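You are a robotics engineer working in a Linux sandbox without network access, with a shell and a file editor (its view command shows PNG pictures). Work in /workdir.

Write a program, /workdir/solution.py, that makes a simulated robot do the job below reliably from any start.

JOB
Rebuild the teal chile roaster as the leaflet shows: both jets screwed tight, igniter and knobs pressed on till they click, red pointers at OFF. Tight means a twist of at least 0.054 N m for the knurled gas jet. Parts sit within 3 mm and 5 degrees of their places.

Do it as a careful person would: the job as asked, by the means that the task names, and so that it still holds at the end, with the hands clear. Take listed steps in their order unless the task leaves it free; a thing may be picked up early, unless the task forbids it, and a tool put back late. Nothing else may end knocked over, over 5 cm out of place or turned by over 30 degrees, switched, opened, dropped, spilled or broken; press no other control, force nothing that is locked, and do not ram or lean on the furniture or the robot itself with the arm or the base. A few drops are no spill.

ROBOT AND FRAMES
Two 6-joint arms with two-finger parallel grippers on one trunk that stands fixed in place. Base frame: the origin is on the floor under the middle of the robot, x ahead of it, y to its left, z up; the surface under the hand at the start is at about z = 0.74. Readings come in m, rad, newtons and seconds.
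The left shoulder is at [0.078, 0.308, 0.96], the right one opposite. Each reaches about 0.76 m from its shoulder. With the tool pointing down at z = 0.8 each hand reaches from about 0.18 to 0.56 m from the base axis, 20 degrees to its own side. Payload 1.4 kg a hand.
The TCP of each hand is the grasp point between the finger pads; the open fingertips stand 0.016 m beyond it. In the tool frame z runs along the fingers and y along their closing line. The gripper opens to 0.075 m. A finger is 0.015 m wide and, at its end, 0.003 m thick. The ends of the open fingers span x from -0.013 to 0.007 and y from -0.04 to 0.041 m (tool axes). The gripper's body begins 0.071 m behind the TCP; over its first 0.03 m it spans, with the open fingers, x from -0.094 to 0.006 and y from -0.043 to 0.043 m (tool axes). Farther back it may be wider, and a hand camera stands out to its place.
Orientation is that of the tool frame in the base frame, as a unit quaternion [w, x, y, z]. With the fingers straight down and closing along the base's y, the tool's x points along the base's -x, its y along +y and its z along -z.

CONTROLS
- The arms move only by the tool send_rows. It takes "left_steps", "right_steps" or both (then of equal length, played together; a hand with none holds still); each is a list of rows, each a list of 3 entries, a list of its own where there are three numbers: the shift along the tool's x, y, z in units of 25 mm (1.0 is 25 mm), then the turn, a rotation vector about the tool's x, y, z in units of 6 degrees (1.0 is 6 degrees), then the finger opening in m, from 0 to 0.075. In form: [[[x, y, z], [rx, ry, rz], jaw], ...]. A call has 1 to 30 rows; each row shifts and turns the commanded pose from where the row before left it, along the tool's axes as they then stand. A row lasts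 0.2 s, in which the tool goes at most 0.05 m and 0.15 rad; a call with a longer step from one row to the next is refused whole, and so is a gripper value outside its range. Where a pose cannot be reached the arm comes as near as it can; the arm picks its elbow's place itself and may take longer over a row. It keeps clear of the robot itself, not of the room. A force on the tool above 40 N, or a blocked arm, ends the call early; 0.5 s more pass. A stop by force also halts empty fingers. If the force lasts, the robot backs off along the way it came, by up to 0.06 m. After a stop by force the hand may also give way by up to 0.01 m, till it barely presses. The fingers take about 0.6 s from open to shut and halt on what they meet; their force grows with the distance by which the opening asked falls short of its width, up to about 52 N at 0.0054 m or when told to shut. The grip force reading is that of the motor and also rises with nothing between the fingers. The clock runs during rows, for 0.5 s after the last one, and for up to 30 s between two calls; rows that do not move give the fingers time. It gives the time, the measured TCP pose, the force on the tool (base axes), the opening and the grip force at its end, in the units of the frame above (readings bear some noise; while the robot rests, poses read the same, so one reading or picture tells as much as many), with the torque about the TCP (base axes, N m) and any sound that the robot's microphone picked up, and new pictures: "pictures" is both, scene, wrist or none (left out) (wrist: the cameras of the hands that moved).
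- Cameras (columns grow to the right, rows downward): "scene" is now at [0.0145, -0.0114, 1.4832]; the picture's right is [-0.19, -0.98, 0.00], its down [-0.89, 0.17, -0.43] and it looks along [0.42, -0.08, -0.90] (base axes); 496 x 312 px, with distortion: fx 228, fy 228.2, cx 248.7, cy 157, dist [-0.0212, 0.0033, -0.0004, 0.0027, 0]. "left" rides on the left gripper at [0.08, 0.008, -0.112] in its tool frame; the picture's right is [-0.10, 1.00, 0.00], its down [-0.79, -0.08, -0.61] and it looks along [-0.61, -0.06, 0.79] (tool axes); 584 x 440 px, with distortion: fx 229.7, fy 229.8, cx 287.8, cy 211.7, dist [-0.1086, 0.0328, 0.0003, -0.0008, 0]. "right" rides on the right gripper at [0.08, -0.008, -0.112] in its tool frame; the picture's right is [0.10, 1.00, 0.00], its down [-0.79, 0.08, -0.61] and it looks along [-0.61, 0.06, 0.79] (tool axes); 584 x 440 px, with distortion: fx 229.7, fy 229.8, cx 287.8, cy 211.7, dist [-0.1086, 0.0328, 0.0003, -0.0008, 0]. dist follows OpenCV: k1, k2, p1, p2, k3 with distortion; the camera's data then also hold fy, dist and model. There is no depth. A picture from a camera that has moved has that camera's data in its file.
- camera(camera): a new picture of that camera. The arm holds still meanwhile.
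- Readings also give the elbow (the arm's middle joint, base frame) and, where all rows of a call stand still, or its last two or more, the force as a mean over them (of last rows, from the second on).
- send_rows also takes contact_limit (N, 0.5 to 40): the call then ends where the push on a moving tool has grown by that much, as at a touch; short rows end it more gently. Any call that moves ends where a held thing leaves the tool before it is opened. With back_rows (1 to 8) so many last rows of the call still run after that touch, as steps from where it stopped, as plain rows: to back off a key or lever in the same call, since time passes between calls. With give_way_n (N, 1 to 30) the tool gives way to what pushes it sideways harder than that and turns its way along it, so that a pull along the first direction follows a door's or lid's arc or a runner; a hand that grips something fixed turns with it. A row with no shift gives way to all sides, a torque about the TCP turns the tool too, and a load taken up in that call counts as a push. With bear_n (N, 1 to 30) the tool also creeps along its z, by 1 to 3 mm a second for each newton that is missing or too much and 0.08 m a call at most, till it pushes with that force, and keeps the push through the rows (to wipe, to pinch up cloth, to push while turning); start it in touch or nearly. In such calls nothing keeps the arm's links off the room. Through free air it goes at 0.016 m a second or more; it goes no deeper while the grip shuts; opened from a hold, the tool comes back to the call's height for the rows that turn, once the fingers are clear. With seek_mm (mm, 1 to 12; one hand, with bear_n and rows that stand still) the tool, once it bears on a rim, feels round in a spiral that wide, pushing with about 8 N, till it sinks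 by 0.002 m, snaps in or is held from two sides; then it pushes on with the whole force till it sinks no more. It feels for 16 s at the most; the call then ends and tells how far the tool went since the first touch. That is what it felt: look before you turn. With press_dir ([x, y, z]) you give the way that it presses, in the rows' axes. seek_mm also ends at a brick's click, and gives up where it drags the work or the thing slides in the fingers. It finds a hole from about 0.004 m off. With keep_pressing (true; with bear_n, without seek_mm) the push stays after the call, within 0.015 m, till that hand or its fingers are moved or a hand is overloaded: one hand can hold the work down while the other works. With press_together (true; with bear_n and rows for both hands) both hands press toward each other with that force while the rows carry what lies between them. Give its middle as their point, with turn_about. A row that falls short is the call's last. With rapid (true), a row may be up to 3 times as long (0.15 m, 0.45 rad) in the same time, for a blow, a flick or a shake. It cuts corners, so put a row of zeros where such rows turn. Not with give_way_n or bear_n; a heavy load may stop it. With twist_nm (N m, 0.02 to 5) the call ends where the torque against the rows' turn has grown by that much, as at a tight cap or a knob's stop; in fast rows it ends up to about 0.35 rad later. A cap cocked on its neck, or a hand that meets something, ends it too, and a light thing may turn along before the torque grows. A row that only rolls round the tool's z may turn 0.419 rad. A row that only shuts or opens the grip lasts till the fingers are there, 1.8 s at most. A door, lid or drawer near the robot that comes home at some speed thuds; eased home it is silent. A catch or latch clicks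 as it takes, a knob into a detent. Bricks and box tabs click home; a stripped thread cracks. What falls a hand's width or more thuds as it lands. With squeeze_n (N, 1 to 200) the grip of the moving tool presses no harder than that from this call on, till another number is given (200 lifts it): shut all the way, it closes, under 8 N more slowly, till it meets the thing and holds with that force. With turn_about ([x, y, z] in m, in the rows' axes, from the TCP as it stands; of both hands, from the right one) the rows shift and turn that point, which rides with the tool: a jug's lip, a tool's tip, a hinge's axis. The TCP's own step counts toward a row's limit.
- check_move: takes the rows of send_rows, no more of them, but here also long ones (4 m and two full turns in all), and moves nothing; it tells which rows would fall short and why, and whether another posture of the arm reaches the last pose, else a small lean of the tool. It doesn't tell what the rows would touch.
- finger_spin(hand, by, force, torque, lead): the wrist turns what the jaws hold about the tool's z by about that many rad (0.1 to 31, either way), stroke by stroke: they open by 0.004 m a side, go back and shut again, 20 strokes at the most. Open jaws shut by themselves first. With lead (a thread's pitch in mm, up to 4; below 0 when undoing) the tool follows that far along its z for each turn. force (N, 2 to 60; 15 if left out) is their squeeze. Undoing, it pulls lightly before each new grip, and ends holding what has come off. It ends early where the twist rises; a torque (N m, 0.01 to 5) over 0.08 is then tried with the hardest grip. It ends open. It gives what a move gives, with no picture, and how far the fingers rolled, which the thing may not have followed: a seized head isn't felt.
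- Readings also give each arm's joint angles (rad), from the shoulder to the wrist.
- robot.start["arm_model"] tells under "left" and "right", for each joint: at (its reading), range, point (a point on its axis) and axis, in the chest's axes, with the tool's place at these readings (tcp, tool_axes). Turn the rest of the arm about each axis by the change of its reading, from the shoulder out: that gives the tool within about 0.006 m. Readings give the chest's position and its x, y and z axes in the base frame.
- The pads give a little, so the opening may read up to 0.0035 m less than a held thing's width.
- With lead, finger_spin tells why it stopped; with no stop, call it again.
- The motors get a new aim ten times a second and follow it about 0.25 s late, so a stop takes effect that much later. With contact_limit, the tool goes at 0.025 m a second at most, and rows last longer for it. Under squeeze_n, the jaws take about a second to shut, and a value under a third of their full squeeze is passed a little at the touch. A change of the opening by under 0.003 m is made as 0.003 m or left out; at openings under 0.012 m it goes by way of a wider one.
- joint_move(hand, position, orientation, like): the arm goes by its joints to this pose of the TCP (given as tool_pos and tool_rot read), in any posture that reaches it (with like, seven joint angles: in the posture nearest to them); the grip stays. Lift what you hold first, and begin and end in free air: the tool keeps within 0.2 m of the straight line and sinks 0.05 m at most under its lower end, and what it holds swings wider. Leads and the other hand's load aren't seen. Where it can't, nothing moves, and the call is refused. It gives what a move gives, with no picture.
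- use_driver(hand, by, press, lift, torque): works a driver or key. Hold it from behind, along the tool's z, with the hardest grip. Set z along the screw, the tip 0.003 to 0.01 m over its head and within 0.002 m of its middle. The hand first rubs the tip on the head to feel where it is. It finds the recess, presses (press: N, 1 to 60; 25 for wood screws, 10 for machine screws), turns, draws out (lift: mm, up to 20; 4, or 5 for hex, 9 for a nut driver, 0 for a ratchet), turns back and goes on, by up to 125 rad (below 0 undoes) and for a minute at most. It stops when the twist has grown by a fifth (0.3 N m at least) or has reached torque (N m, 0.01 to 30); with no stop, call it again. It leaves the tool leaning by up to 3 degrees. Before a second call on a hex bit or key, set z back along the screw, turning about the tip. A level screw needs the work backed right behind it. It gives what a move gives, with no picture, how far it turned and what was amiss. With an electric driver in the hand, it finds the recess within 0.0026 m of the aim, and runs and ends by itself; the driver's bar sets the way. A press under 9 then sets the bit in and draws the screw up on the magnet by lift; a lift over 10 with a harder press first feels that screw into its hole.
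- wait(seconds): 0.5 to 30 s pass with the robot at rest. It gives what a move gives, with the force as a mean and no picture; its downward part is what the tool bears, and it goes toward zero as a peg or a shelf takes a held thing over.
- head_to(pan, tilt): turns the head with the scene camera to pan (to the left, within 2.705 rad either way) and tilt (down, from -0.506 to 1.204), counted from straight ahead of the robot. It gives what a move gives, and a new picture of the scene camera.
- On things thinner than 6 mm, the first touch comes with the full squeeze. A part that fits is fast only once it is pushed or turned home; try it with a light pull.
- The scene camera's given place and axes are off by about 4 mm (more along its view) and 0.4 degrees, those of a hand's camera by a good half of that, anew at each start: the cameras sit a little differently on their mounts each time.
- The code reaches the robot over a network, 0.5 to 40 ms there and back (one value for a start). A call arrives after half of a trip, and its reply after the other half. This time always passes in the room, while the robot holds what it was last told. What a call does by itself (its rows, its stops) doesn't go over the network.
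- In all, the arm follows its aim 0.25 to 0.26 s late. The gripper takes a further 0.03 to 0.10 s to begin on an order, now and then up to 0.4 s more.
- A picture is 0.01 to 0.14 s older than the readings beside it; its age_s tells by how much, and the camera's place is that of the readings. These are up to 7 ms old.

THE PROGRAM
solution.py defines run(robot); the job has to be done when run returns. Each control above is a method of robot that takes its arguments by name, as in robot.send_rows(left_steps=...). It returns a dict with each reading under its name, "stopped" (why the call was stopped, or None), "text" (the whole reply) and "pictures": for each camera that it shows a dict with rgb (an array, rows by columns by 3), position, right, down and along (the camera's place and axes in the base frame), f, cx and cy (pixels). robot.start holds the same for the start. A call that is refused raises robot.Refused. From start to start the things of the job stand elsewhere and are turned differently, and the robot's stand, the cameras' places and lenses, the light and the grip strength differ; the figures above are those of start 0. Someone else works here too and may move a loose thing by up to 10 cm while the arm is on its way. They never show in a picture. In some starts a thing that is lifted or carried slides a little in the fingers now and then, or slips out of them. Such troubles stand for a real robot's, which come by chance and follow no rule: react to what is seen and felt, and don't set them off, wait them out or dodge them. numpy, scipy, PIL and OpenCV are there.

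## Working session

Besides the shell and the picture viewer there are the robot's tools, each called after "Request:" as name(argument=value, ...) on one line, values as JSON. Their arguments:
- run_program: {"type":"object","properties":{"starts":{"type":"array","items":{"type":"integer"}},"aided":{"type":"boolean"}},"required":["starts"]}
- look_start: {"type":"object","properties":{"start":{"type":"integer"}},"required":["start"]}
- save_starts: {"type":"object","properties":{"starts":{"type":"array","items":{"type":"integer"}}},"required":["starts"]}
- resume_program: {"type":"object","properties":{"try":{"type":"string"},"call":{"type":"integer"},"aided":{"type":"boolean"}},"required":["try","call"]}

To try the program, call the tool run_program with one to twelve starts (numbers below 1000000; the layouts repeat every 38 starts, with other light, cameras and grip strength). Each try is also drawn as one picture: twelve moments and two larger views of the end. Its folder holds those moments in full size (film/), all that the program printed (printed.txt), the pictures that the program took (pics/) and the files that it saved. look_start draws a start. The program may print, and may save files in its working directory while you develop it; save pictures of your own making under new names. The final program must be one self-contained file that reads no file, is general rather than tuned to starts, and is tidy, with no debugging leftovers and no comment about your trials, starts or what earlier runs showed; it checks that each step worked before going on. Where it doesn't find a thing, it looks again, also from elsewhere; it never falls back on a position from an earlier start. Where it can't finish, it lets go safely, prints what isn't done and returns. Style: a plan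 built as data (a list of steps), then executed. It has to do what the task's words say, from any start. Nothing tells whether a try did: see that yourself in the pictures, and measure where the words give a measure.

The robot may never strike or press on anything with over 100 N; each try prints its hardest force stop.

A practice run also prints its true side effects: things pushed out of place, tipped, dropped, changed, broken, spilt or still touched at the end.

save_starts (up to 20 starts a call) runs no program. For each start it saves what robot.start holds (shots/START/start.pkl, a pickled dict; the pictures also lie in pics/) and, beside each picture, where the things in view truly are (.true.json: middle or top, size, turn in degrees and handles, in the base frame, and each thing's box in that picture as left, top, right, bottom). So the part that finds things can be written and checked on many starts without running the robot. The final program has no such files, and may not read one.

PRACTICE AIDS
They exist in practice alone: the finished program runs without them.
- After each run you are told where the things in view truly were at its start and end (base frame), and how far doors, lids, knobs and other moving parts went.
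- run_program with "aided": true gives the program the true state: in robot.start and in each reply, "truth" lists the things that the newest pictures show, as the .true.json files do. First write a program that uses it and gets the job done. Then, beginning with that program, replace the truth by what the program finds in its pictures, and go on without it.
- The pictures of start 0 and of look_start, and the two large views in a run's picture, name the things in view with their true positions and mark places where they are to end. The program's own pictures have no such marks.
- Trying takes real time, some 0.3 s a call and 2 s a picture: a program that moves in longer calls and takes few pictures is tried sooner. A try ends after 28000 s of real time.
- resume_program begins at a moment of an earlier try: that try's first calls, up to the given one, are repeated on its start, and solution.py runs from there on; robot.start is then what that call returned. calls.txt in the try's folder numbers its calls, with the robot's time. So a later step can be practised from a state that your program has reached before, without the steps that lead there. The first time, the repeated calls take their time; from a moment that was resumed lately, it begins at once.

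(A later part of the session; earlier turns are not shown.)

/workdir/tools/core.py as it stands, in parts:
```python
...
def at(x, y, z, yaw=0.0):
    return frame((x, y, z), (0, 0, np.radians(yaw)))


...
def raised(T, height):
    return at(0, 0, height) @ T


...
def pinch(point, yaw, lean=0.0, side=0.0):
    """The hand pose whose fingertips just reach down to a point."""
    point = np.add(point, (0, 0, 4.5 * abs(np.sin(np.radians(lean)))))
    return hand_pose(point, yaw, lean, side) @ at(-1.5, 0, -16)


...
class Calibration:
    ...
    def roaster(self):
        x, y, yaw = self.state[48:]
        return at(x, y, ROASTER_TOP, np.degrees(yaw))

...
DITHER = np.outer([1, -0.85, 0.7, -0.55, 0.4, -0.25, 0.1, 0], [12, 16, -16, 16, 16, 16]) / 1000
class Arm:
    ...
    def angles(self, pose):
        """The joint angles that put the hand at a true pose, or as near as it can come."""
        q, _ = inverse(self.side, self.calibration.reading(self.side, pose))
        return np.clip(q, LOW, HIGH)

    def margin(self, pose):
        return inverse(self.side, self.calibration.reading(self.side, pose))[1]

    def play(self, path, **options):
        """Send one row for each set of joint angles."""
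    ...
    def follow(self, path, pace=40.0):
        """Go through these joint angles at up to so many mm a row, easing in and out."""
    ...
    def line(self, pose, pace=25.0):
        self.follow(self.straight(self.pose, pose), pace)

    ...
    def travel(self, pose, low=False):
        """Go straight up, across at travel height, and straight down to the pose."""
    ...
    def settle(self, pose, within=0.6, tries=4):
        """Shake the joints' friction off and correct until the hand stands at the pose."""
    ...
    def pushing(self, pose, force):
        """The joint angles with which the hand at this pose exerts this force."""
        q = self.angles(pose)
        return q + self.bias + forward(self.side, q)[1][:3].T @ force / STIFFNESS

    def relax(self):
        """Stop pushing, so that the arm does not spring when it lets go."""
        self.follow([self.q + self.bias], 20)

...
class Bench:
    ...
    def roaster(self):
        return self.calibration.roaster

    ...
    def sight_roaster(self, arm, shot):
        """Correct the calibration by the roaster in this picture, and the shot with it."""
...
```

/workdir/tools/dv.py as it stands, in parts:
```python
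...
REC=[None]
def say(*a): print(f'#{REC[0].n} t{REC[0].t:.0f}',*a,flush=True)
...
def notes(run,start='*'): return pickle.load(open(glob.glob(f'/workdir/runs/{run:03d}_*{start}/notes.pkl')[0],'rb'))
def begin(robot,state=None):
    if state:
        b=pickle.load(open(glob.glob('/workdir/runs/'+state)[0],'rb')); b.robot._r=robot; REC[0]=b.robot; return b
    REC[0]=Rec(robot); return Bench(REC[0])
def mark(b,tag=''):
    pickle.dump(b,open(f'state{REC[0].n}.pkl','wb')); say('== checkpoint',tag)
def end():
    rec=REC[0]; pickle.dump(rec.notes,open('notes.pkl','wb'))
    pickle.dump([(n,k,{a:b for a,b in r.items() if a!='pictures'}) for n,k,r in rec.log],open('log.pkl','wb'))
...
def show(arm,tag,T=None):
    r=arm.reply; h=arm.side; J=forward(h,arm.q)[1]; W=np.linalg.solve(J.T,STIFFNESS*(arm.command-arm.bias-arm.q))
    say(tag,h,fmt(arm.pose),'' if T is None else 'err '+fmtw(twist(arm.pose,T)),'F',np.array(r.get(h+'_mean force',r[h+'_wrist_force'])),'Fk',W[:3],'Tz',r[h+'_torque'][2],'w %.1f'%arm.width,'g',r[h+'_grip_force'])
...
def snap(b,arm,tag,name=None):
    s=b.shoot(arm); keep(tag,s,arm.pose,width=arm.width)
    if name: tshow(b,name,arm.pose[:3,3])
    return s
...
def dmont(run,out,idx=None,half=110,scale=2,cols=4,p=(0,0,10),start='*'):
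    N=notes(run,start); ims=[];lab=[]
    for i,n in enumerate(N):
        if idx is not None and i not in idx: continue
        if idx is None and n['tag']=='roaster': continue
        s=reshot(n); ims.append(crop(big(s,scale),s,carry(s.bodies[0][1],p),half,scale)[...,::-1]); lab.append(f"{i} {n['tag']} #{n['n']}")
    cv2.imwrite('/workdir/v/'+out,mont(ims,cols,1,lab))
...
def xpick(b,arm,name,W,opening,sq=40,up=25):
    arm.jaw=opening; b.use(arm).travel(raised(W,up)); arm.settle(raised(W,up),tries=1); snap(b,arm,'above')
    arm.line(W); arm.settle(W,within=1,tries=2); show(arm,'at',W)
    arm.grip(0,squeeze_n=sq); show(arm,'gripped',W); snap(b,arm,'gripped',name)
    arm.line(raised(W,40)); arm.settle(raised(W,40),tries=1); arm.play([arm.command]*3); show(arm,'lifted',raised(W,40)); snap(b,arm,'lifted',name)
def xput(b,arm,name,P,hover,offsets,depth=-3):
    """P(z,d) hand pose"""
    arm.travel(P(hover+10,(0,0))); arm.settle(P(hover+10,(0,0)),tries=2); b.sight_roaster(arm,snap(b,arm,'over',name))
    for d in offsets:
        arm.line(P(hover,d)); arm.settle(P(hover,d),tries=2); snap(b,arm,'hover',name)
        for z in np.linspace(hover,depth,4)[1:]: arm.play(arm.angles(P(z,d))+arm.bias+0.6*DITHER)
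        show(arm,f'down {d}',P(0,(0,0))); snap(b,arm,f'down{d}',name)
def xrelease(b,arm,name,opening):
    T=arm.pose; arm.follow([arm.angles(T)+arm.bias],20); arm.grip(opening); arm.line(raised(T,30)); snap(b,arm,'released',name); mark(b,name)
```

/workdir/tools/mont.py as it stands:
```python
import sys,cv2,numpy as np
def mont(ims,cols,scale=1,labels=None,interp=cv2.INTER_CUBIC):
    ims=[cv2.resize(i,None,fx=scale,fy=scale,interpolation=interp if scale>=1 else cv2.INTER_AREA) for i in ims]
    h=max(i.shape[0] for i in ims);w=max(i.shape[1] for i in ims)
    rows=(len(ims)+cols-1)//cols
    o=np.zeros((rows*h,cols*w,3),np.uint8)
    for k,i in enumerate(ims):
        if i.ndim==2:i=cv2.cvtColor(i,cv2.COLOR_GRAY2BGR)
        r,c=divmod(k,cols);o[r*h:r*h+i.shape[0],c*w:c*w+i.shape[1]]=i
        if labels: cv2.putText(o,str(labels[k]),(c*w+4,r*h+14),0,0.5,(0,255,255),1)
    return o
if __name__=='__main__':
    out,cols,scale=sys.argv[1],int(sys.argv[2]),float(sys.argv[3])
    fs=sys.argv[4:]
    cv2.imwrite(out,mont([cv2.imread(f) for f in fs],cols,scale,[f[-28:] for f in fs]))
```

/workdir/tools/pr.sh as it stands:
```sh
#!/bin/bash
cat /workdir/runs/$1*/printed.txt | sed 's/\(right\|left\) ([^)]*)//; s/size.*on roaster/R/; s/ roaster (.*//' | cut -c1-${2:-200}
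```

View /workdir/v/a.png

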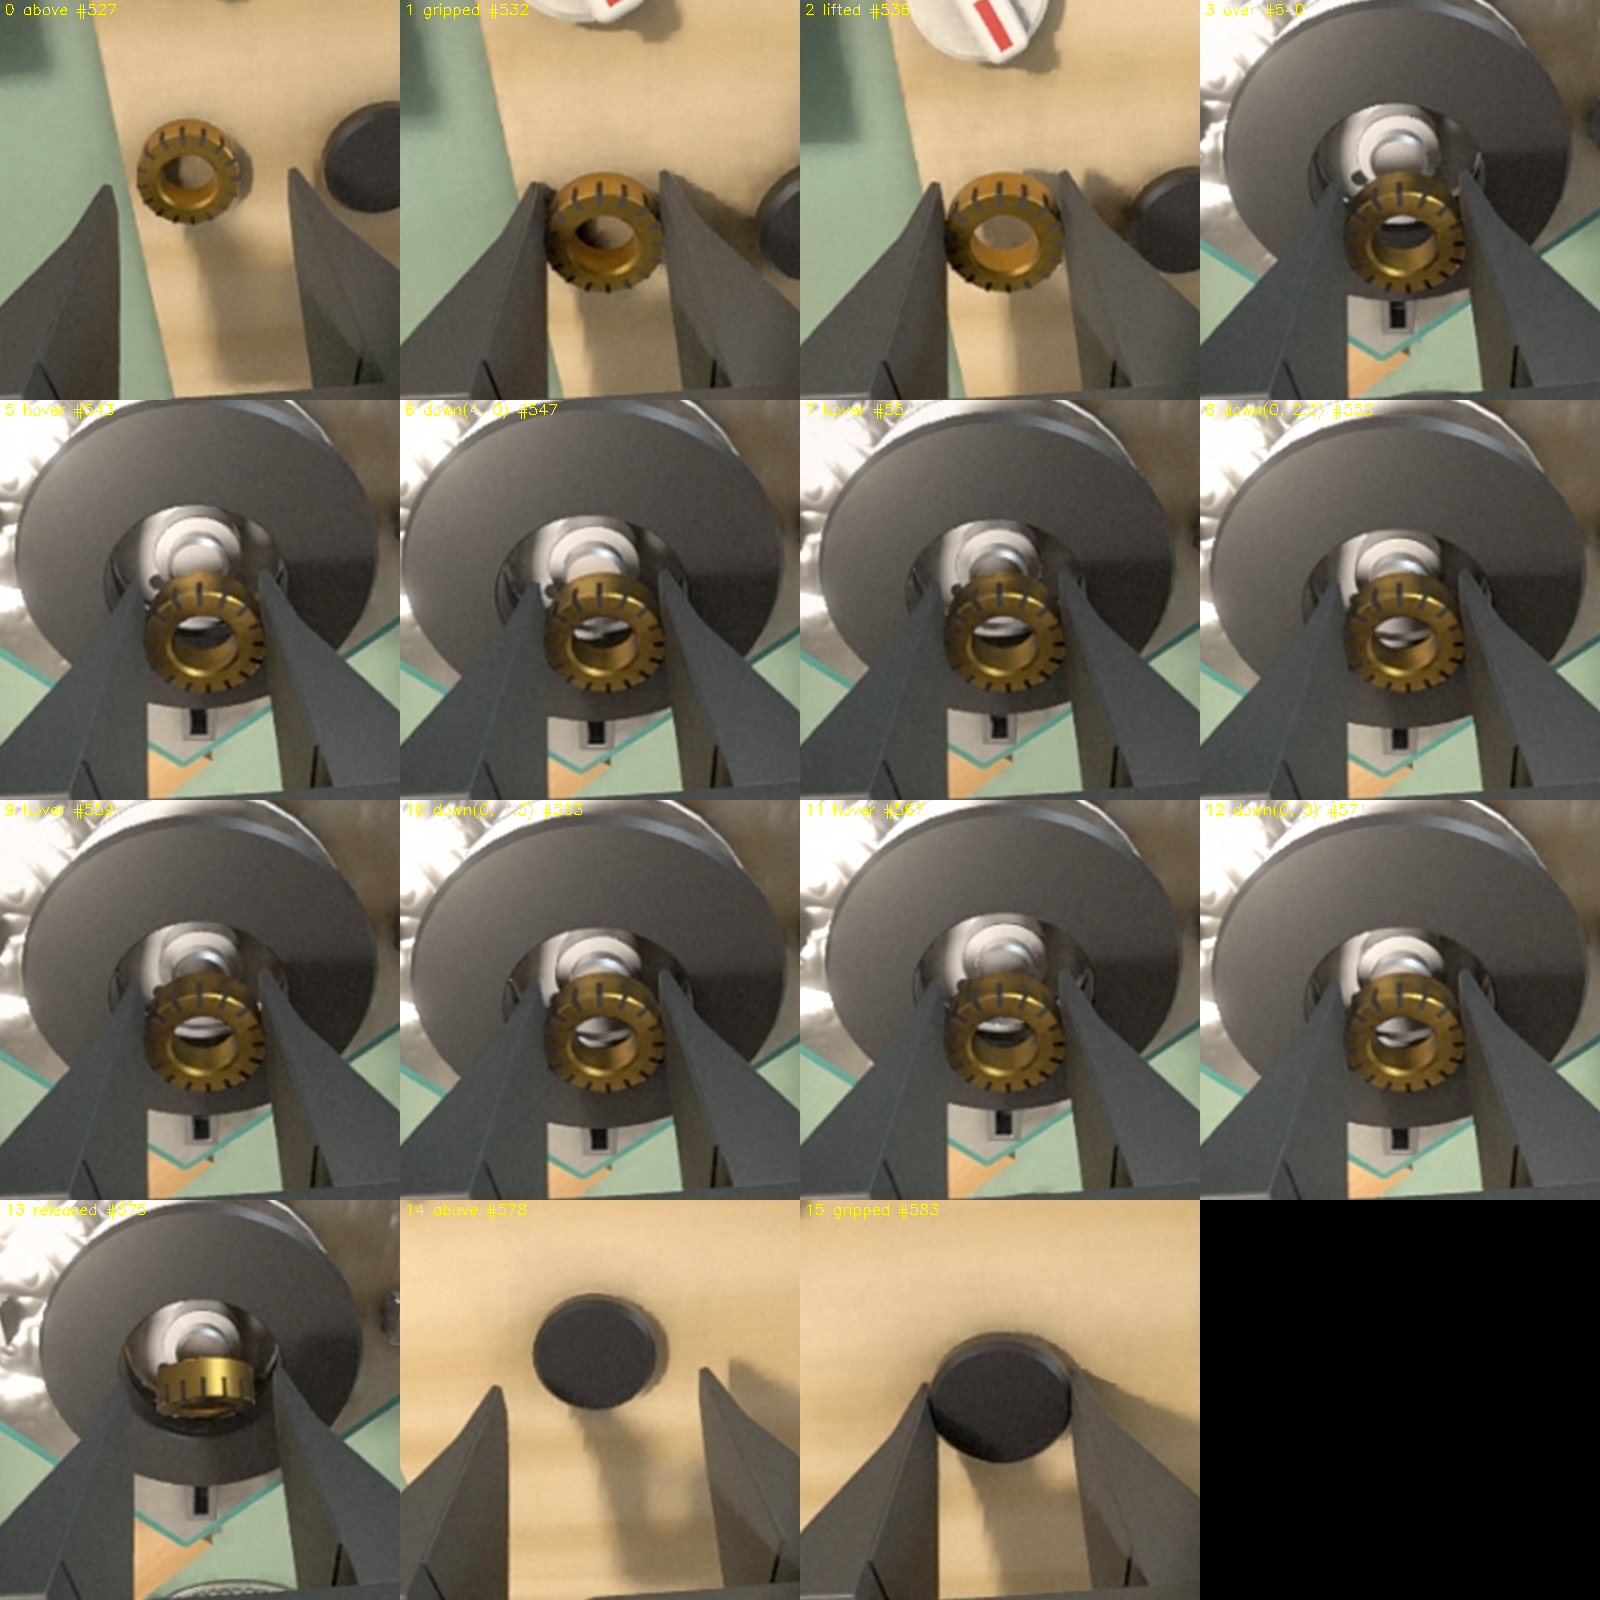

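```bash
cd /workdir; cat > solution.py <<'E'
import sys; sys.path.insert(0,'/workdir/tools')
from dv import *
def run(robot):
    b=begin(robot,'024*/state524.pkl'); L,R=b.arms; rb=REC[0]
    try:
        name='small flame ring'; X=at(530,183,746); G=pinch((0,0,4),-14,15); say(L.margin(raised(X@G,40)))
        xpick(b,L,name,X@G,55,200)
        xput(b,L,name,lambda z,d:b.roaster@at(*d,37+z,-30)@G,12,[(4,0),(0,2.5),(0,1.5),(0,0)]); xrelease(b,L,name,46)
        name='small flame cover'; X=at(530,255,746); G=pinch((0,0,4),-5,15)
        xpick(b,L,name,X@G,62,200)
        xput(b,L,name,lambda z,d:b.roaster@at(*d,45+z,-40)@G,12,[(4,0),(0,2.5),(0,1.5),(0,0)]); xrelease(b,L,name,56)
        name='gas knob'; X=at(445,187,746,25); G=pinch((0,0,16),0,0)
        xpick(b,L,name,X@G,32,200)
        xput(b,L,name,lambda z,d:b.roaster@at(-139.8+d[0],56+d[1],z,0)@G,24,[(4,0),(0,2.5),(0,1.5),(0,0)],depth=0); mark(b,'knob down')
    finally: end()
E
```

```text
(no output)
```

Request:
resume_program(try="024_start2", call=524, aided=true)

```text
start 2: the program ran to its end; ended at 1072 s after 148 calls; force stops 0; side effects: roaster knob0 is still touched; picture: runs/026_start2/film.png
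truly, at the start (base frame, m): chile roaster middle [0.573, 0.0, 0.779], turned -90.0 degrees; burner body middle [0.647, 0.221, 0.767], turned -90.0 degrees; large flame ring middle [0.647, 0.367, 0.753], turned -90.0 degrees; large flame cover middle [0.498, 0.365, 0.752], turned -90.0 degrees; small flame ring middle [0.53, 0.183, 0.753], turned -90.0 degrees; small flame cover middle [0.53, 0.255, 0.753], turned -90.0 degrees; pan support middle [0.47, -0.274, 0.784], turned -179.0 degrees; pan support middle [0.471, -0.314, 0.784], turned -179.0 degrees; pan support middle [0.472, -0.354, 0.784], turned -179.0 degrees; pan support middle [0.472, -0.394, 0.784], turned -179.0 degrees; roasting screen middle [0.622, -0.3, 0.758], turned -90.0 degrees; knurled gas jet middle [0.427, -0.175, 0.77], turned -89.0 degrees; knurled gas jet middle [0.473, -0.174, 0.77], turned -89.0 degrees; spark igniter middle [0.45, -0.225, 0.769], turned -89.0 degrees; gas knob middle [0.445, 0.187, 0.76], turned -65.0 degrees; gas knob middle [0.397, 0.273, 0.758], turned -73.0 degrees
truly, at the end (base frame, m): chile roaster middle [0.329, 0.0, 0.779], turned -94.0 degrees; burner body middle [0.352, -0.002, 0.822], turned -93.0 degrees; large flame ring middle [0.356, -0.006, 0.834], turned -147.0 degrees; large flame cover middle [0.356, -0.006, 0.841], turned -150.0 degrees; small flame cover middle [0.351, -0.002, 0.851], turned -134.0 degrees; pan support middle [0.47, -0.274, 0.784], turned -179.0 degrees; pan support middle [0.471, -0.314, 0.784], turned -179.0 degrees; pan support middle [0.472, -0.354, 0.784], turned -179.0 degrees; pan support middle [0.472, -0.394, 0.784], turned -179.0 degrees; roasting screen middle [0.622, -0.3, 0.758], turned -90.0 degrees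; spark igniter middle [0.277, 0.004, 0.817], turned -66.0 degrees; gas knob middle [0.217, 0.063, 0.817], turned -94.0 degrees; gas knob middle [0.397, 0.273, 0.758], turned -73.0 degrees; parts stand middle [0.451, -0.285, 0.751], turned -89.0 degrees; burner board middle [0.56, 0.295, 0.743], turned -90.0 degrees
   truth gas knob [216.  64. 848.] yaw -93.0 tilt 0 z [0.834, 0.862] size [0.04, 0.038, 0.028] | on roaster [-140.2   56.    48. ] roaster (351.9 -1.6 800.0 | yaw -4.0 tilt 0.0)
#642 t1029 roaster (352.0 -2.0 799.1 | yaw -4.1 tilt 0.3) score 0.76 n 245 (0.3 -0.7 -0.9 | 0.2 0.2 -0.1)
#645 t1033    truth gas knob [220.  63. 837.] yaw -93.0 tilt 0 z [0.823, 0.852] size [0.04, 0.038, 0.028] | on roaster [-136.1   55.2   37. ] roaster (351.9 -1.6 800.0 | yaw -4.0 tilt 0.0)
#648 t1039 down (4, 0) left (221.6 63.6 848.0 | yaw -76.6 tilt 0.6) err (3.9 -0.6 16.0 | -0.4 -0.5 -0.3) F [-0.6  2.2 10.5] Fk [  2.5  -2.1 -11.2] Tz -0.06 w 10.9 g 56.0
#649 t1039    truth gas knob [221.  64. 830.] yaw -94.0 tilt 1 z [0.816, 0.844] size [0.04, 0.038, 0.028] | on roaster [-135.2   56.3   30. ] roaster (351.9 -1.6 800.0 | yaw -4.0 tilt 0.0)
#652 t1042    truth gas knob [217.  66. 837.] yaw -94.0 tilt 0 z [0.823, 0.851] size [0.04, 0.038, 0.028] | on roaster [-139.3   58.    37. ] roaster (351.9 -1.6 800.0 | yaw -4.0 tilt 0.0)
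#655 t1049 down (0, 2.5) left (218.2 64.0 835.6 | yaw -176.2 tilt 0.4) err (0.5 -0.1 3.6 | -0.4 0.0 -0.0) F [-0.3  0.1  2.1] Fk [-1.6  2.7 -2.7] Tz -0.01 w 10.9 g 55.7
#656 t1049    truth gas knob [217.  64. 817.] yaw -94.0 tilt 1 z [0.803, 0.832] size [0.04, 0.038, 0.028] | on roaster [-139.2   56.    17. ] roaster (351.9 -1.6 800.0 | yaw -4.0 tilt 0.0)
#660 t1054    truth gas knob [216.  66. 837.] yaw -94.0 tilt 0 z [0.823, 0.851] size [0.04, 0.038, 0.028] | on roaster [-140.3   58.    37. ] roaster (351.9 -1.6 800.0 | yaw -4.0 tilt 0.0)
#663 t1060 down (0, 1.5) left (219.0 64.2 835.5 | yaw 131.6 tilt 0.3) err (1.3 0.0 3.5 | -0.2 0.1 0.1) F [ 1.  -1.7  3.1] Fk [-3.1  2.5 -2.7] Tz 0.03 w 10.9 g 56.5
#664 t1060    truth gas knob [218.  63. 817.] yaw -94.0 tilt 0 z [0.803, 0.831] size [0.04, 0.038, 0.028] | on roaster [-138.1   55.1   17. ] roaster (351.9 -1.6 800.0 | yaw -4.0 tilt 0.0)
#668 t1066    truth gas knob [216.  64. 837.] yaw -94.0 tilt 0 z [0.823, 0.851] size [0.04, 0.038, 0.028] | on roaster [-140.2   56.    37. ] roaster (351.9 -1.6 800.0 | yaw -4.0 tilt 0.0)
#671 t1072 down (0, 0) left (218.0 63.6 835.9 | yaw -130.8 tilt 0.3) err (0.3 -0.5 3.9 | -0.3 -0.1 -0.1) F [ 0.8 -1.3  1.6] Fk [ 0.3 -0.5 -2.8] Tz -0.01 w 10.9 g 56.0
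#672 t1072    truth gas knob [217.  63. 817.] yaw -94.0 tilt 0 z [0.803, 0.831] size [0.04, 0.038, 0.028] | on roaster [-139.1   55.    17. ] roaster (351.9 -1.6 800.0 | yaw -4.0 tilt 0.0)
#672 t1072 == checkpoint knob down
```

```bash
cd /workdir; tools/pr.sh 026 200 | grep -v '^#[0-9]* t[0-9]*$' | head -90; python - <<'E'
import sys; sys.path.insert(0,'tools')
from dv import *
dmont(26,'a.png',half=90,scale=1.5,cols=7)
E
```

```text
#524 t860 0.5444224589617602
#529 t868 at  err (0.3 0.7 0.8 | 0.1 0.0 -0.3) F [ 8.3 -1.3 -2.5] Fk [-0.3 -0.  -0.1] Tz -0.04 w 55.2 g 0.0
#530 t869 gripped  err (0.1 0.8 0.4 | 0.1 0.1 -0.3) F [0.1 0.4 0.5] Fk [-2.1  0.4 -0. ] Tz -0.03 w 35.8 g 55.9
#531 t869    truth small flame ring [530. 184. 753.] yaw -90.0 tilt 0 z [0.746, 0.76] R [164.7 197.6 -47. ]
#534 t874 lifted  err (-3.0 0.9 -5.2 | 0.1 0.7 0.0) F [ 2.2 -0.7 -0.9] Fk [ 1.5 -0.4  0.5] Tz 0.0 w 35.8 g 55.9
#535 t874    truth small flame ring [526. 183. 787.] yaw -89.0 tilt 1 z [0.78, 0.794] R [160.8 196.3 -13. ]
#539 t881    truth small flame ring [350.  -2. 864.] yaw -123.0 tilt 0 z [0.857, 0.872] R [-1.9 -0.5 64. ]
#543 t887    truth small flame ring [353.  -2. 855.] yaw -123.0 tilt 0 z [0.848, 0.862] R [ 1.1 -0.3 55. ]
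#546 t893 down (4, 0)  err (5.2 -0.5 7.3 | -0.7 -0.5 0.2) F [ 5.8 -5.8  2.9] Fk [ 1.7 -2.2 -3.8] Tz 0.07 w 35.8 g 55.9
#547 t893    truth small flame ring [356.  -2. 850.] yaw -123.0 tilt 1 z [0.843, 0.857] R [ 4.1 -0.1 50. ]
#551 t898    truth small flame ring [351.   1. 855.] yaw -123.0 tilt 0 z [0.848, 0.862] R [-1.1  2.5 55. ]
#554 t905 down (0, 2.5)  err (2.3 0.8 -0.2 | -0.6 -0.2 -0.2) F [ 0.2 -1.6  0.3] Fk [-2.9  1.8 -1.6] Tz -0.01 w 35.8 g 56.7
#555 t905    truth small flame ring [353.  -1. 843.] yaw -123.0 tilt 0 z [0.836, 0.85] R [ 1.   0.7 43. ]
#559 t910    truth small flame ring [351.   0. 855.] yaw -123.0 tilt 0 z [0.848, 0.862] R [-1.1  1.5 55. ]
#562 t916 down (0, 1.5)  err (0.5 -0.7 -0.2 | -0.3 -0.2 0.0) F [-0.9  1.8 -0.3] Fk [-2.1  2.8 -1.8] Tz -0.03 w 35.6 g 56.2
#563 t916    truth small flame ring [352.  -1. 843.] yaw -123.0 tilt 0 z [0.836, 0.85] R [ 0.   0.6 43. ]
#567 t922    truth small flame ring [351.  -1. 854.] yaw -123.0 tilt 0 z [0.847, 0.861] R [-1.   0.5 54. ]
#570 t928 down (0, 0)  err (1.3 -1.1 -0.2 | -0.1 -0.0 0.2) F [-4.3  6.  -1.6] Fk [-5.3  5.  -2.6] Tz -0.04 w 35.6 g 56.0
#571 t928    truth small flame ring [353.  -2. 843.] yaw -122.0 tilt 0 z [0.836, 0.85] R [ 1.1 -0.3 43. ]
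#575 t931    truth small flame ring [353.  -2. 843.] yaw -123.0 tilt 0 z [0.836, 0.85] R [ 1.1 -0.3 43. ]
#575 t931 == checkpoint small flame ring
#581 t942 at  err (-0.5 0.6 -0.3 | 0.2 0.1 -0.0) F [ 2.  -0.8  0.4] Fk [-0.3 -0.   0. ] Tz 0.01 w 61.6 g 0.2
#582 t944 gripped  err (-1.6 0.1 -0.3 | 0.2 0.4 -0.1) F [-4.1  0.3  0.1] Fk [ 0.   0.2 -0.1] Tz -0.01 w 42.6 g 56.0
#583 t944    truth small flame cover [529. 255. 753.] yaw -90.0 tilt 0 z [0.746, 0.761] R [158.7 268.3 -47. ]
#586 t949 lifted  err (-3.3 -0.3 -5.0 | 0.1 0.7 -0.2) F [ 1.2 -0.2 -1.4] Fk [ 0.8 -0.   0.4] Tz 0.03 w 42.6 g 55.9
#587 t949    truth small flame cover [527. 254. 788.] yaw -90.0 tilt 1 z [0.781, 0.796] R [156.8 267.2 -12. ]
#591 t956    truth small flame cover [349.  -2. 874.] yaw -134.0 tilt 0 z [0.867, 0.882] R [-2.9 -0.6 74. ]
#595 t962    truth small flame cover [356.  -2. 863.] yaw -134.0 tilt 0 z [0.856, 0.87] R [ 4.1 -0.1 63. ]
#598 t968 down (4, 0)  err (6.2 -0.4 5.3 | -0.5 -0.5 -0.1) F [ 0.6 -0.3  3.6] Fk [-1.4  0.3 -3.7] Tz 0.03 w 42.6 g 55.9
#599 t968    truth small flame cover [358.  -2. 857.] yaw -134.0 tilt 1 z [0.85, 0.865] R [ 6.1  0.  57. ]
#603 t974    truth small flame cover [351.   1. 862.] yaw -134.0 tilt 0 z [0.855, 0.869] R [-1.1  2.5 62. ]
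#606 t980 down (0, 2.5)  err (0.9 1.1 -0.6 | -0.2 -0.3 -0.1) F [-1.6  1.1 -1.6] Fk [-0.9  1.2 -1.2] Tz 0.0 w 42.6 g 55.9
#607 t980    truth small flame cover [352.  -1. 851.] yaw -134.0 tilt 0 z [0.843, 0.858] R [ 0.   0.6 51. ]
#610 t983    truth small flame cover [352.   0. 863.] yaw -134.0 tilt 0 z [0.855, 0.87] R [-0.1  1.6 63. ]
#613 t990 down (0, 1.5)  err (0.3 1.2 -0.5 | -0.4 -0.4 0.0) F [-1.6  0.6 -1.5] Fk [ 5.2 -5.   0.7] Tz 0.0 w 42.6 g 56.2
#614 t990    truth small flame cover [352.  -1. 851.] yaw -134.0 tilt 1 z [0.843, 0.859] R [ 0.   0.6 51. ]
#618 t995    truth small flame cover [351.  -1. 862.] yaw -134.0 tilt 0 z [0.855, 0.869] R [-1.   0.5 62. ]
#621 t1002 down (0, 0)  err (0.1 -0.3 -0.7 | -0.2 -0.2 -0.1) F [-1.   0.1 -1.4] Fk [ 1.2 -1.1 -0.6] Tz -0.01 w 42.6 g 55.7
#622 t1002    truth small flame cover [352.  -2. 851.] yaw -134.0 tilt 0 z [0.843, 0.858] R [ 0.1 -0.4 51. ]
#626 t1005    truth small flame cover [351.  -2. 851.] yaw -134.0 tilt 0 z [0.843, 0.858] R [-0.9 -0.5 51. ]
#626 t1005 == checkpoint small flame cover
#632 t1017 at  err (0.1 -0.2 -0.1 | -0.3 -0.1 -0.1) F [-0.4 -0.2 -0.2] Fk [ 1.5 -0.4  0.1] Tz -0.03 w 31.4 g 0.1
#633 t1018 gripped  err (0.2 -0.0 -0.1 | -0.3 -0.0 -0.0) F [ 0.1 -0.5 -0.1] Fk [-0.7 -0.2  0.1] Tz 0.01 w 10.9 g 56.1
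#634 t1018    truth gas knob [446. 186. 760.] yaw -64.0 tilt 0 z [0.746, 0.774] R [ 80.7 193.7 -40. ]
#637 t1022 lifted  err (-1.4 0.4 -2.1 | -0.0 0.1 -0.2) F [ 0.3 -0.1 -0.8] Fk [ 0.6 -0.2  0.2] Tz 0.0 w 10.9 g 56.4
#638 t1022    truth gas knob [444. 187. 798.] yaw -65.0 tilt 0 z [0.784, 0.812] R [ 78.7 194.6  -2. ]
#642 t1029    truth gas knob [216.  64. 848.] yaw -93.0 tilt 0 z [0.834, 0.862] R [-140.2   56.    48. ]
#645 t1033    truth gas knob [220.  63. 837.] yaw -93.0 tilt 0 z [0.823, 0.852] R [-136.1   55.2   37. ]
#648 t1039 down (4, 0)  err (3.9 -0.6 16.0 | -0.4 -0.5 -0.3) F [-0.6  2.2 10.5] Fk [  2.5  -2.1 -11.2] Tz -0.06 w 10.9 g 56.0
#649 t1039    truth gas knob [221.  64. 830.] yaw -94.0 tilt 1 z [0.816, 0.844] R [-135.2   56.3   30. ]
#652 t1042    truth gas knob [217.  66. 837.] yaw -94.0 tilt 0 z [0.823, 0.851] R [-139.3   58.    37. ]
#655 t1049 down (0, 2.5)  err (0.5 -0.1 3.6 | -0.4 0.0 -0.0) F [-0.3  0.1  2.1] Fk [-1.6  2.7 -2.7] Tz -0.01 w 10.9 g 55.7
#656 t1049    truth gas knob [217.  64. 817.] yaw -94.0 tilt 1 z [0.803, 0.832] R [-139.2   56.    17. ]
#660 t1054    truth gas knob [216.  66. 837.] yaw -94.0 tilt 0 z [0.823, 0.851] R [-140.3   58.    37. ]
#663 t1060 down (0, 1.5)  err (1.3 0.0 3.5 | -0.2 0.1 0.1) F [ 1.  -1.7  3.1] Fk [-3.1  2.5 -2.7] Tz 0.03 w 10.9 g 56.5
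#664 t1060    truth gas knob [218.  63. 817.] yaw -94.0 tilt 0 z [0.803, 0.831] R [-138.1   55.1   17. ]
#668 t1066    truth gas knob [216.  64. 837.] yaw -94.0 tilt 0 z [0.823, 0.851] R [-140.2   56.    37. ]
#671 t1072 down (0, 0)  err (0.3 -0.5 3.9 | -0.3 -0.1 -0.1) F [ 0.8 -1.3  1.6] Fk [ 0.3 -0.5 -2.8] Tz -0.01 w 10.9 g 56.0
#672 t1072    truth gas knob [217.  63. 817.] yaw -94.0 tilt 0 z [0.803, 0.831] R [-139.1   55.    17. ]
#672 t1072 == checkpoint knob down
```

View /workdir/v/a.png

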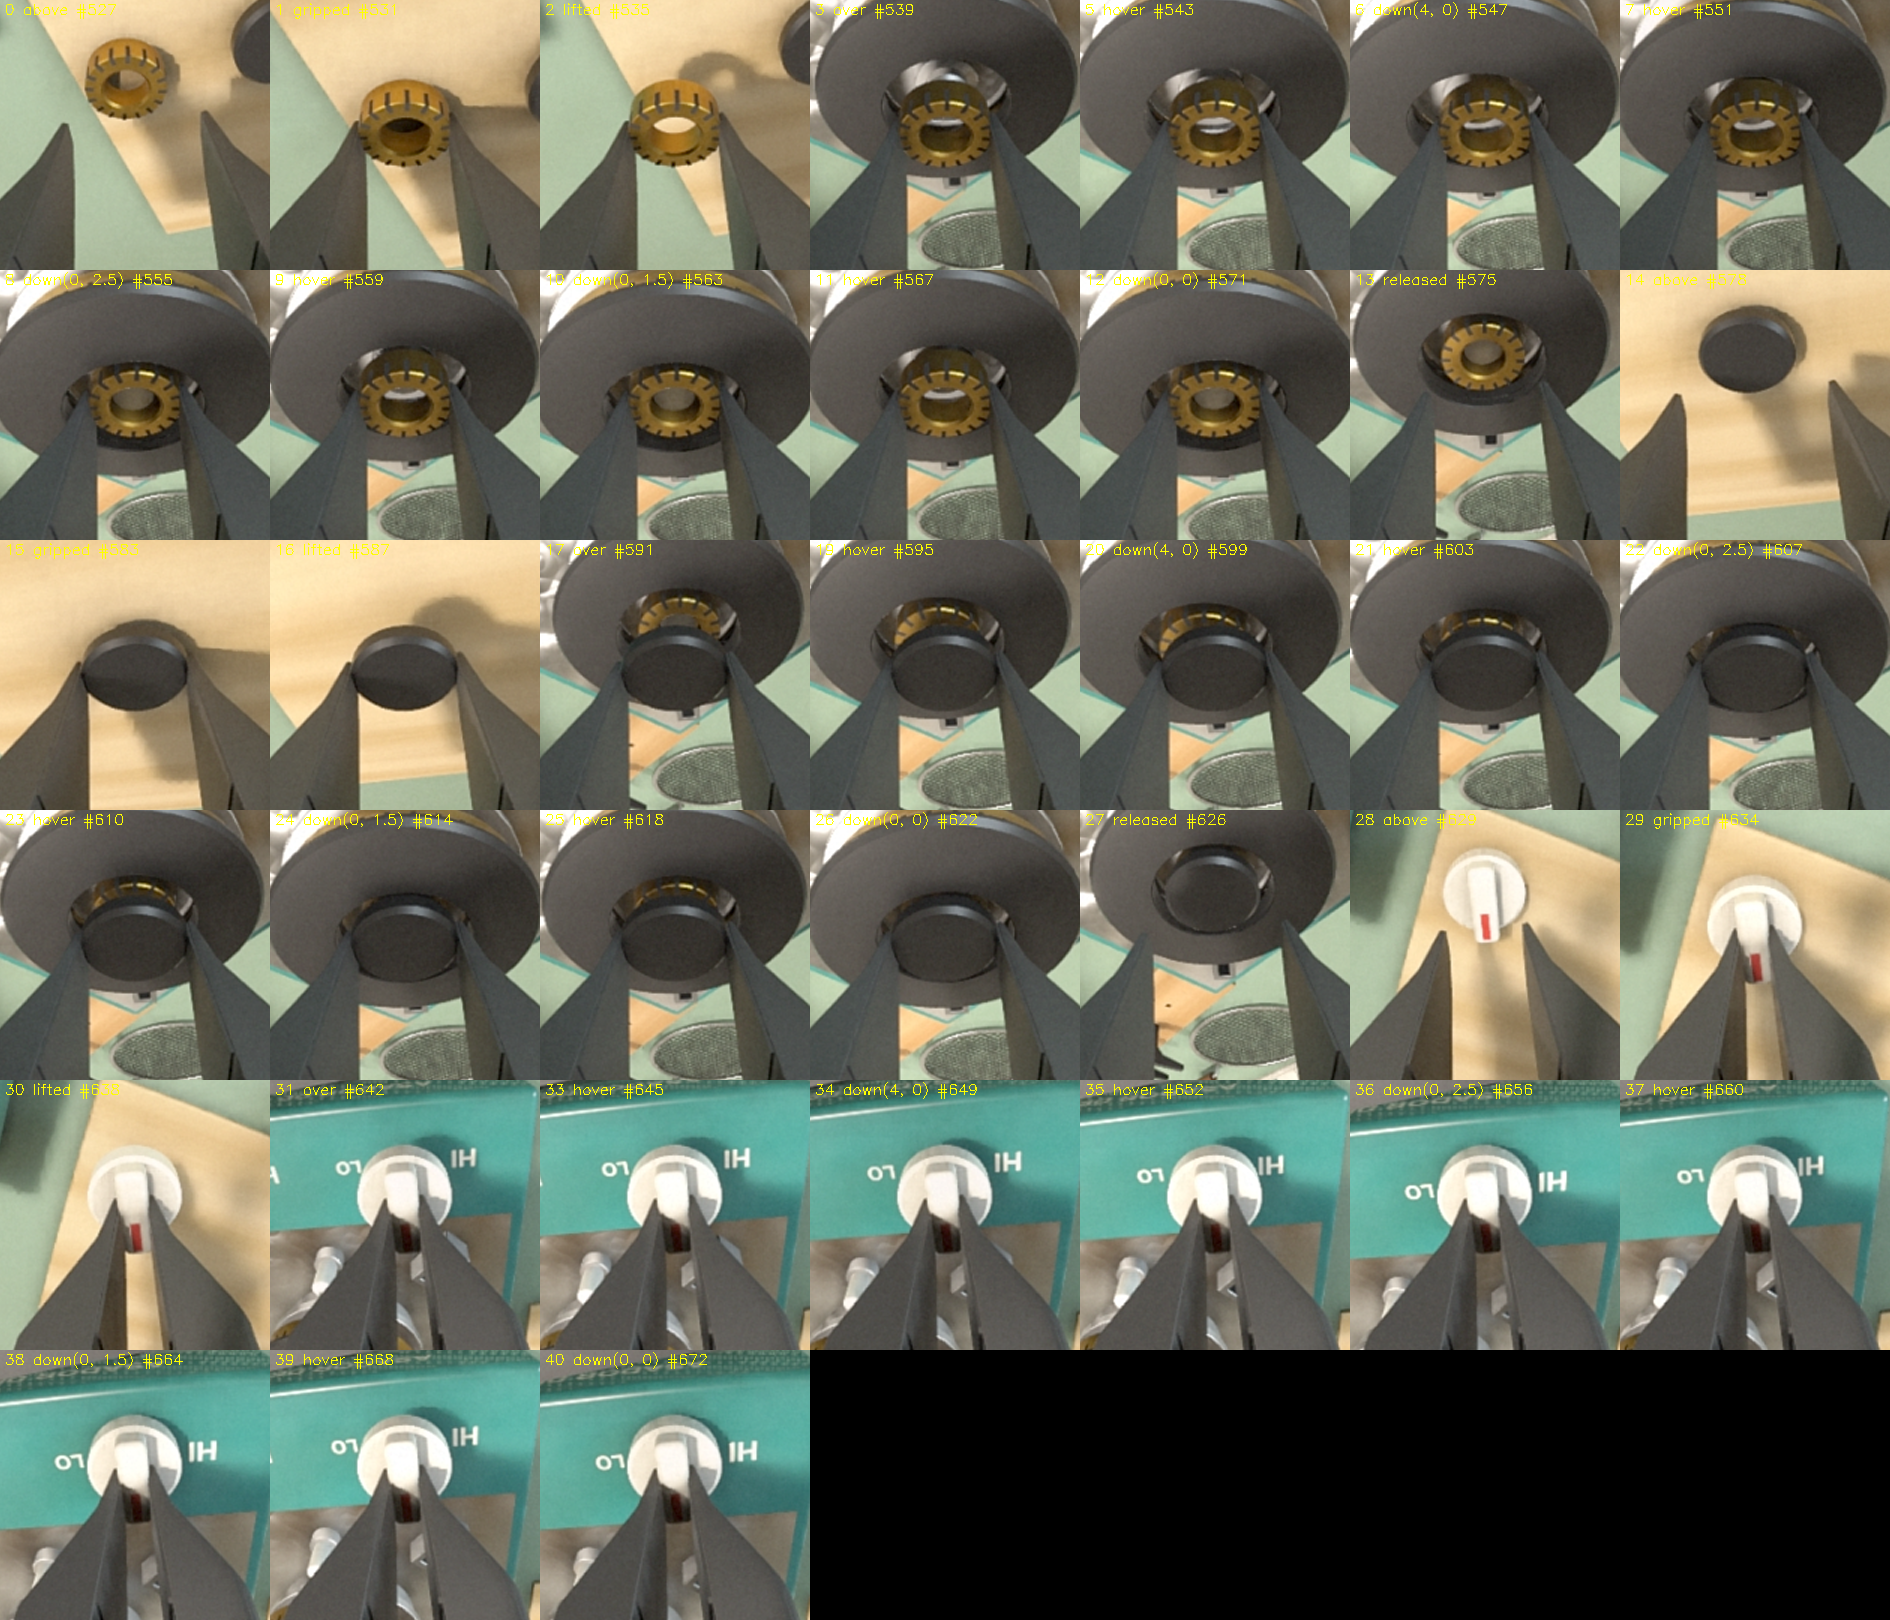

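```bash
cd /workdir; python - <<'E'
import sys; sys.path.insert(0,'tools')
from dv import *
for run in(24,25,26):
  print(run)
  last=None
  for n in notes(run):
    s=[(t['name'][:14],tuple(np.round(1000*np.array(t['centre']))),t['tilt']) for t in n['truth'] if t['name'] in('large flame ring','large flame cover','burner body') and t['centre'][0]<0.4]
    s=str([(a,[int(x) for x in b],c) for a,b,c in s])
    if s!=last: print(n['n'],n['tag'],s)
    last=s
E
```

```text
24
391 above []
404 over [('burner body', [353, -3, 848], 1)]
408 hover [('burner body', [356, -1, 838], 1)]
412 down(5, 0) [('burner body', [362, -4, 827], 6)]
416 hover [('burner body', [351, 1, 838], 7)]
420 down(0, 3.5) [('burner body', [357, -2, 826], 5)]
423 hover [('burner body', [353, -1, 838], 6)]
427 down(2, 0) [('burner body', [357, -3, 826], 5)]
430 hover [('burner body', [351, -1, 838], 6)]
434 down(0, 0) [('burner body', [356, -3, 825], 4)]
438 released [('burner body', [352, -2, 822], 0)]
454 over [('burner body', [352, -2, 822], 0), ('large flame ri', [353, -7, 845], 4)]
458 hover [('burner body', [352, -2, 822], 0), ('large flame ri', [360, -5, 839], 4)]
462 down(4, 0) [('burner body', [352, -2, 822], 0), ('large flame ri', [360, -6, 839], 3)]
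466 hover [('burner body', [352, -2, 822], 0), ('large flame ri', [353, -1, 836], 2)]
470 down(0, 2.5) [('burner body', [352, -2, 822], 0), ('large flame ri', [353, -2, 833], 2)]
474 hover [('burner body', [352, -2, 822], 0), ('large flame ri', [355, -3, 837], 2)]
478 down(0, 0) [('burner body', [352, -2, 822], 0), ('large flame ri', [353, -2, 833], 2)]
482 released [('burner body', [352, -2, 822], 0), ('large flame ri', [353, -2, 831], 0)]
498 over [('burner body', [352, -2, 822], 0), ('large flame ri', [353, -2, 831], 0), ('large flame co', [356, -6, 859], 1)]
501 hover [('burner body', [352, -2, 822], 0), ('large flame ri', [353, -2, 831], 0), ('large flame co', [358, -7, 850], 1)]
505 down(4, 0) [('burner body', [352, -2, 822], 0), ('large flame ri', [353, -2, 831], 0), ('large flame co', [361, -6, 844], 1)]
509 hover [('burner body', [352, -2, 822], 0), ('large flame ri', [353, -2, 831], 0), ('large flame co', [355, -3, 851], 1)]
513 down(0, 2.5) [('burner body', [352, -2, 822], 0), ('large flame ri', [353, -2, 831], 0), ('large flame co', [354, -2, 838], 1)]
516 hover [('burner body', [352, -2, 822], 0), ('large flame ri', [353, -2, 831], 0), ('large flame co', [355, -7, 850], 1)]
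520 down(0, 0) [('burner body', [352, -2, 822], 0), ('large flame ri', [353, -2, 831], 0), ('large flame co', [354, -3, 838], 0)]
25
527 above [('burner body', [352, -2, 822], 0), ('large flame ri', [356, -7, 834], 4), ('large flame co', [356, -7, 841], 4)]
547 down(4, 0) [('burner body', [352, -2, 822], 0), ('large flame ri', [357, -7, 834], 4), ('large flame co', [356, -7, 841], 4)]
26
527 above [('burner body', [352, -2, 822], 0), ('large flame co', [356, -7, 841], 4)]
539 over [('burner body', [352, -2, 822], 0), ('large flame ri', [356, -7, 834], 4), ('large flame co', [356, -7, 841], 4)]
547 down(4, 0) [('burner body', [352, -2, 822], 0), ('large flame ri', [357, -7, 834], 4), ('large flame co', [356, -7, 841], 4)]
578 above [('burner body', [352, -2, 822], 0), ('large flame co', [356, -7, 841], 4)]
591 over [('burner body', [352, -2, 822], 0), ('large flame ri', [357, -7, 834], 4), ('large flame co', [356, -7, 841], 4)]
626 released [('burner body', [352, -2, 822], 0), ('large flame ri', [356, -6, 834], 4), ('large flame co', [356, -6, 841], 4)]
629 above [('burner body', [352, -2, 822], 0), ('large flame co', [356, -6, 841], 4)]
642 over [('burner body', [352, -2, 822], 0), ('large flame ri', [356, -6, 834], 4), ('large flame co', [356, -6, 841], 4)]
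```

```bash
cd /workdir; cat > solution.py <<'E'
def run(robot):
    for t in robot.start['truth']: print(t['name'],t['centre'],t['tilt'])
E
```

```text
(no output)
```

Request:
resume_program(try="024_start2", call=524, aided=true)

```text
start 2: the program ran to its end; ended at 860 s after 0 calls; force stops 0; side effects: none; picture: runs/027_start2/film.png
truly, at the start (base frame, m): chile roaster middle [0.573, 0.0, 0.779], turned -90.0 degrees; burner body middle [0.647, 0.221, 0.767], turned -90.0 degrees; large flame ring middle [0.647, 0.367, 0.753], turned -90.0 degrees; large flame cover middle [0.498, 0.365, 0.752], turned -90.0 degrees; small flame ring middle [0.53, 0.183, 0.753], turned -90.0 degrees; small flame cover middle [0.53, 0.255, 0.753], turned -90.0 degrees; pan support middle [0.47, -0.274, 0.784], turned -179.0 degrees; pan support middle [0.471, -0.314, 0.784], turned -179.0 degrees; pan support middle [0.472, -0.354, 0.784], turned -179.0 degrees; pan support middle [0.472, -0.394, 0.784], turned -179.0 degrees; roasting screen middle [0.622, -0.3, 0.758], turned -90.0 degrees; knurled gas jet middle [0.427, -0.175, 0.77], turned -89.0 degrees; knurled gas jet middle [0.473, -0.174, 0.77], turned -89.0 degrees; spark igniter middle [0.45, -0.225, 0.769], turned -89.0 degrees; gas knob middle [0.445, 0.187, 0.76], turned -65.0 degrees; gas knob middle [0.397, 0.273, 0.758], turned -73.0 degrees
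truly, at the end (base frame, m): chile roaster middle [0.329, 0.0, 0.779], turned -94.0 degrees; burner body middle [0.352, -0.002, 0.822], turned -93.0 degrees; large flame cover middle [0.356, -0.007, 0.841], turned -150.0 degrees; small flame ring middle [0.53, 0.183, 0.753], turned -90.0 degrees; pan support middle [0.47, -0.274, 0.784], turned -179.0 degrees; pan support middle [0.471, -0.314, 0.784], turned -179.0 degrees; pan support middle [0.472, -0.354, 0.784], turned -179.0 degrees; pan support middle [0.472, -0.394, 0.784], turned -179.0 degrees; roasting screen middle [0.622, -0.3, 0.758], turned -90.0 degrees; spark igniter middle [0.277, 0.004, 0.817], turned -66.0 degrees; gas knob middle [0.445, 0.187, 0.76], turned -65.0 degrees; parts stand middle [0.451, -0.285, 0.751], turned -89.0 degrees; burner board middle [0.56, 0.295, 0.743], turned -90.0 degrees
chile roaster [0.329, 0.0, 0.779] 0
burner body [0.352, -0.002, 0.822] 0
large flame cover [0.356, -0.007, 0.841] 4
small flame ring [0.53, 0.183, 0.753] 0
pan support [0.47, -0.274, 0.784] 0
pan support [0.471, -0.314, 0.784] 0
pan support [0.472, -0.354, 0.784] 0
pan support [0.472, -0.394, 0.784] 0
roasting screen [0.622, -0.3, 0.758] 0
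spark igniter [0.277, 0.004, 0.817] 0
gas knob [0.445, 0.187, 0.76] 0
parts stand [0.451, -0.285, 0.751] 0
burner board [0.56, 0.295, 0.743] 0
```

```bash
cd /workdir; cat > solution.py <<'E'
import sys; sys.path.insert(0,'/workdir/tools')
from dv import *
def run(robot):
    b=begin(robot,'026*/state672.pkl'); L,R=b.arms; rb=REC[0]
    try:
        name='gas knob'; G=pinch((0,0,16),0,0); arm=L
        T=arm.pose
        for f in(5,9,13,17,21,25,29):
            arm.follow([arm.pushing(T,np.array([0,0,-f]))],15); arm.play([arm.command]*2); show(arm,f'push {f}',T)
            if 'snap' in arm.reply['text'] or f in (13,21,29): snap(b,arm,f'push{f}',name)
        arm.relax(); xrelease(b,L,name,30)
        X=at(397,273,744,17)
        xpick(b,L,name,X@G,32,200)
        P=lambda z,y:b.roaster@at(-139.8,-56,z,y)@G
        arm.travel(P(34,0)); arm.settle(P(34,0),tries=2); b.sight_roaster(arm,snap(b,arm,'over',name))
        for y in(-30,-15,-8,0):
            arm.line(P(22,y)); arm.settle(P(22,y),tries=3); snap(b,arm,'hover',name)
            for z in (14,8,0): arm.play(arm.angles(P(z,y))+arm.bias+0.6*DITHER)
            show(arm,f'down {y}',P(0,y)); snap(b,arm,f'down{y}',name)
        mark(b,'knob2 down')
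    finally: end()
E
```

```text
(no output)
```

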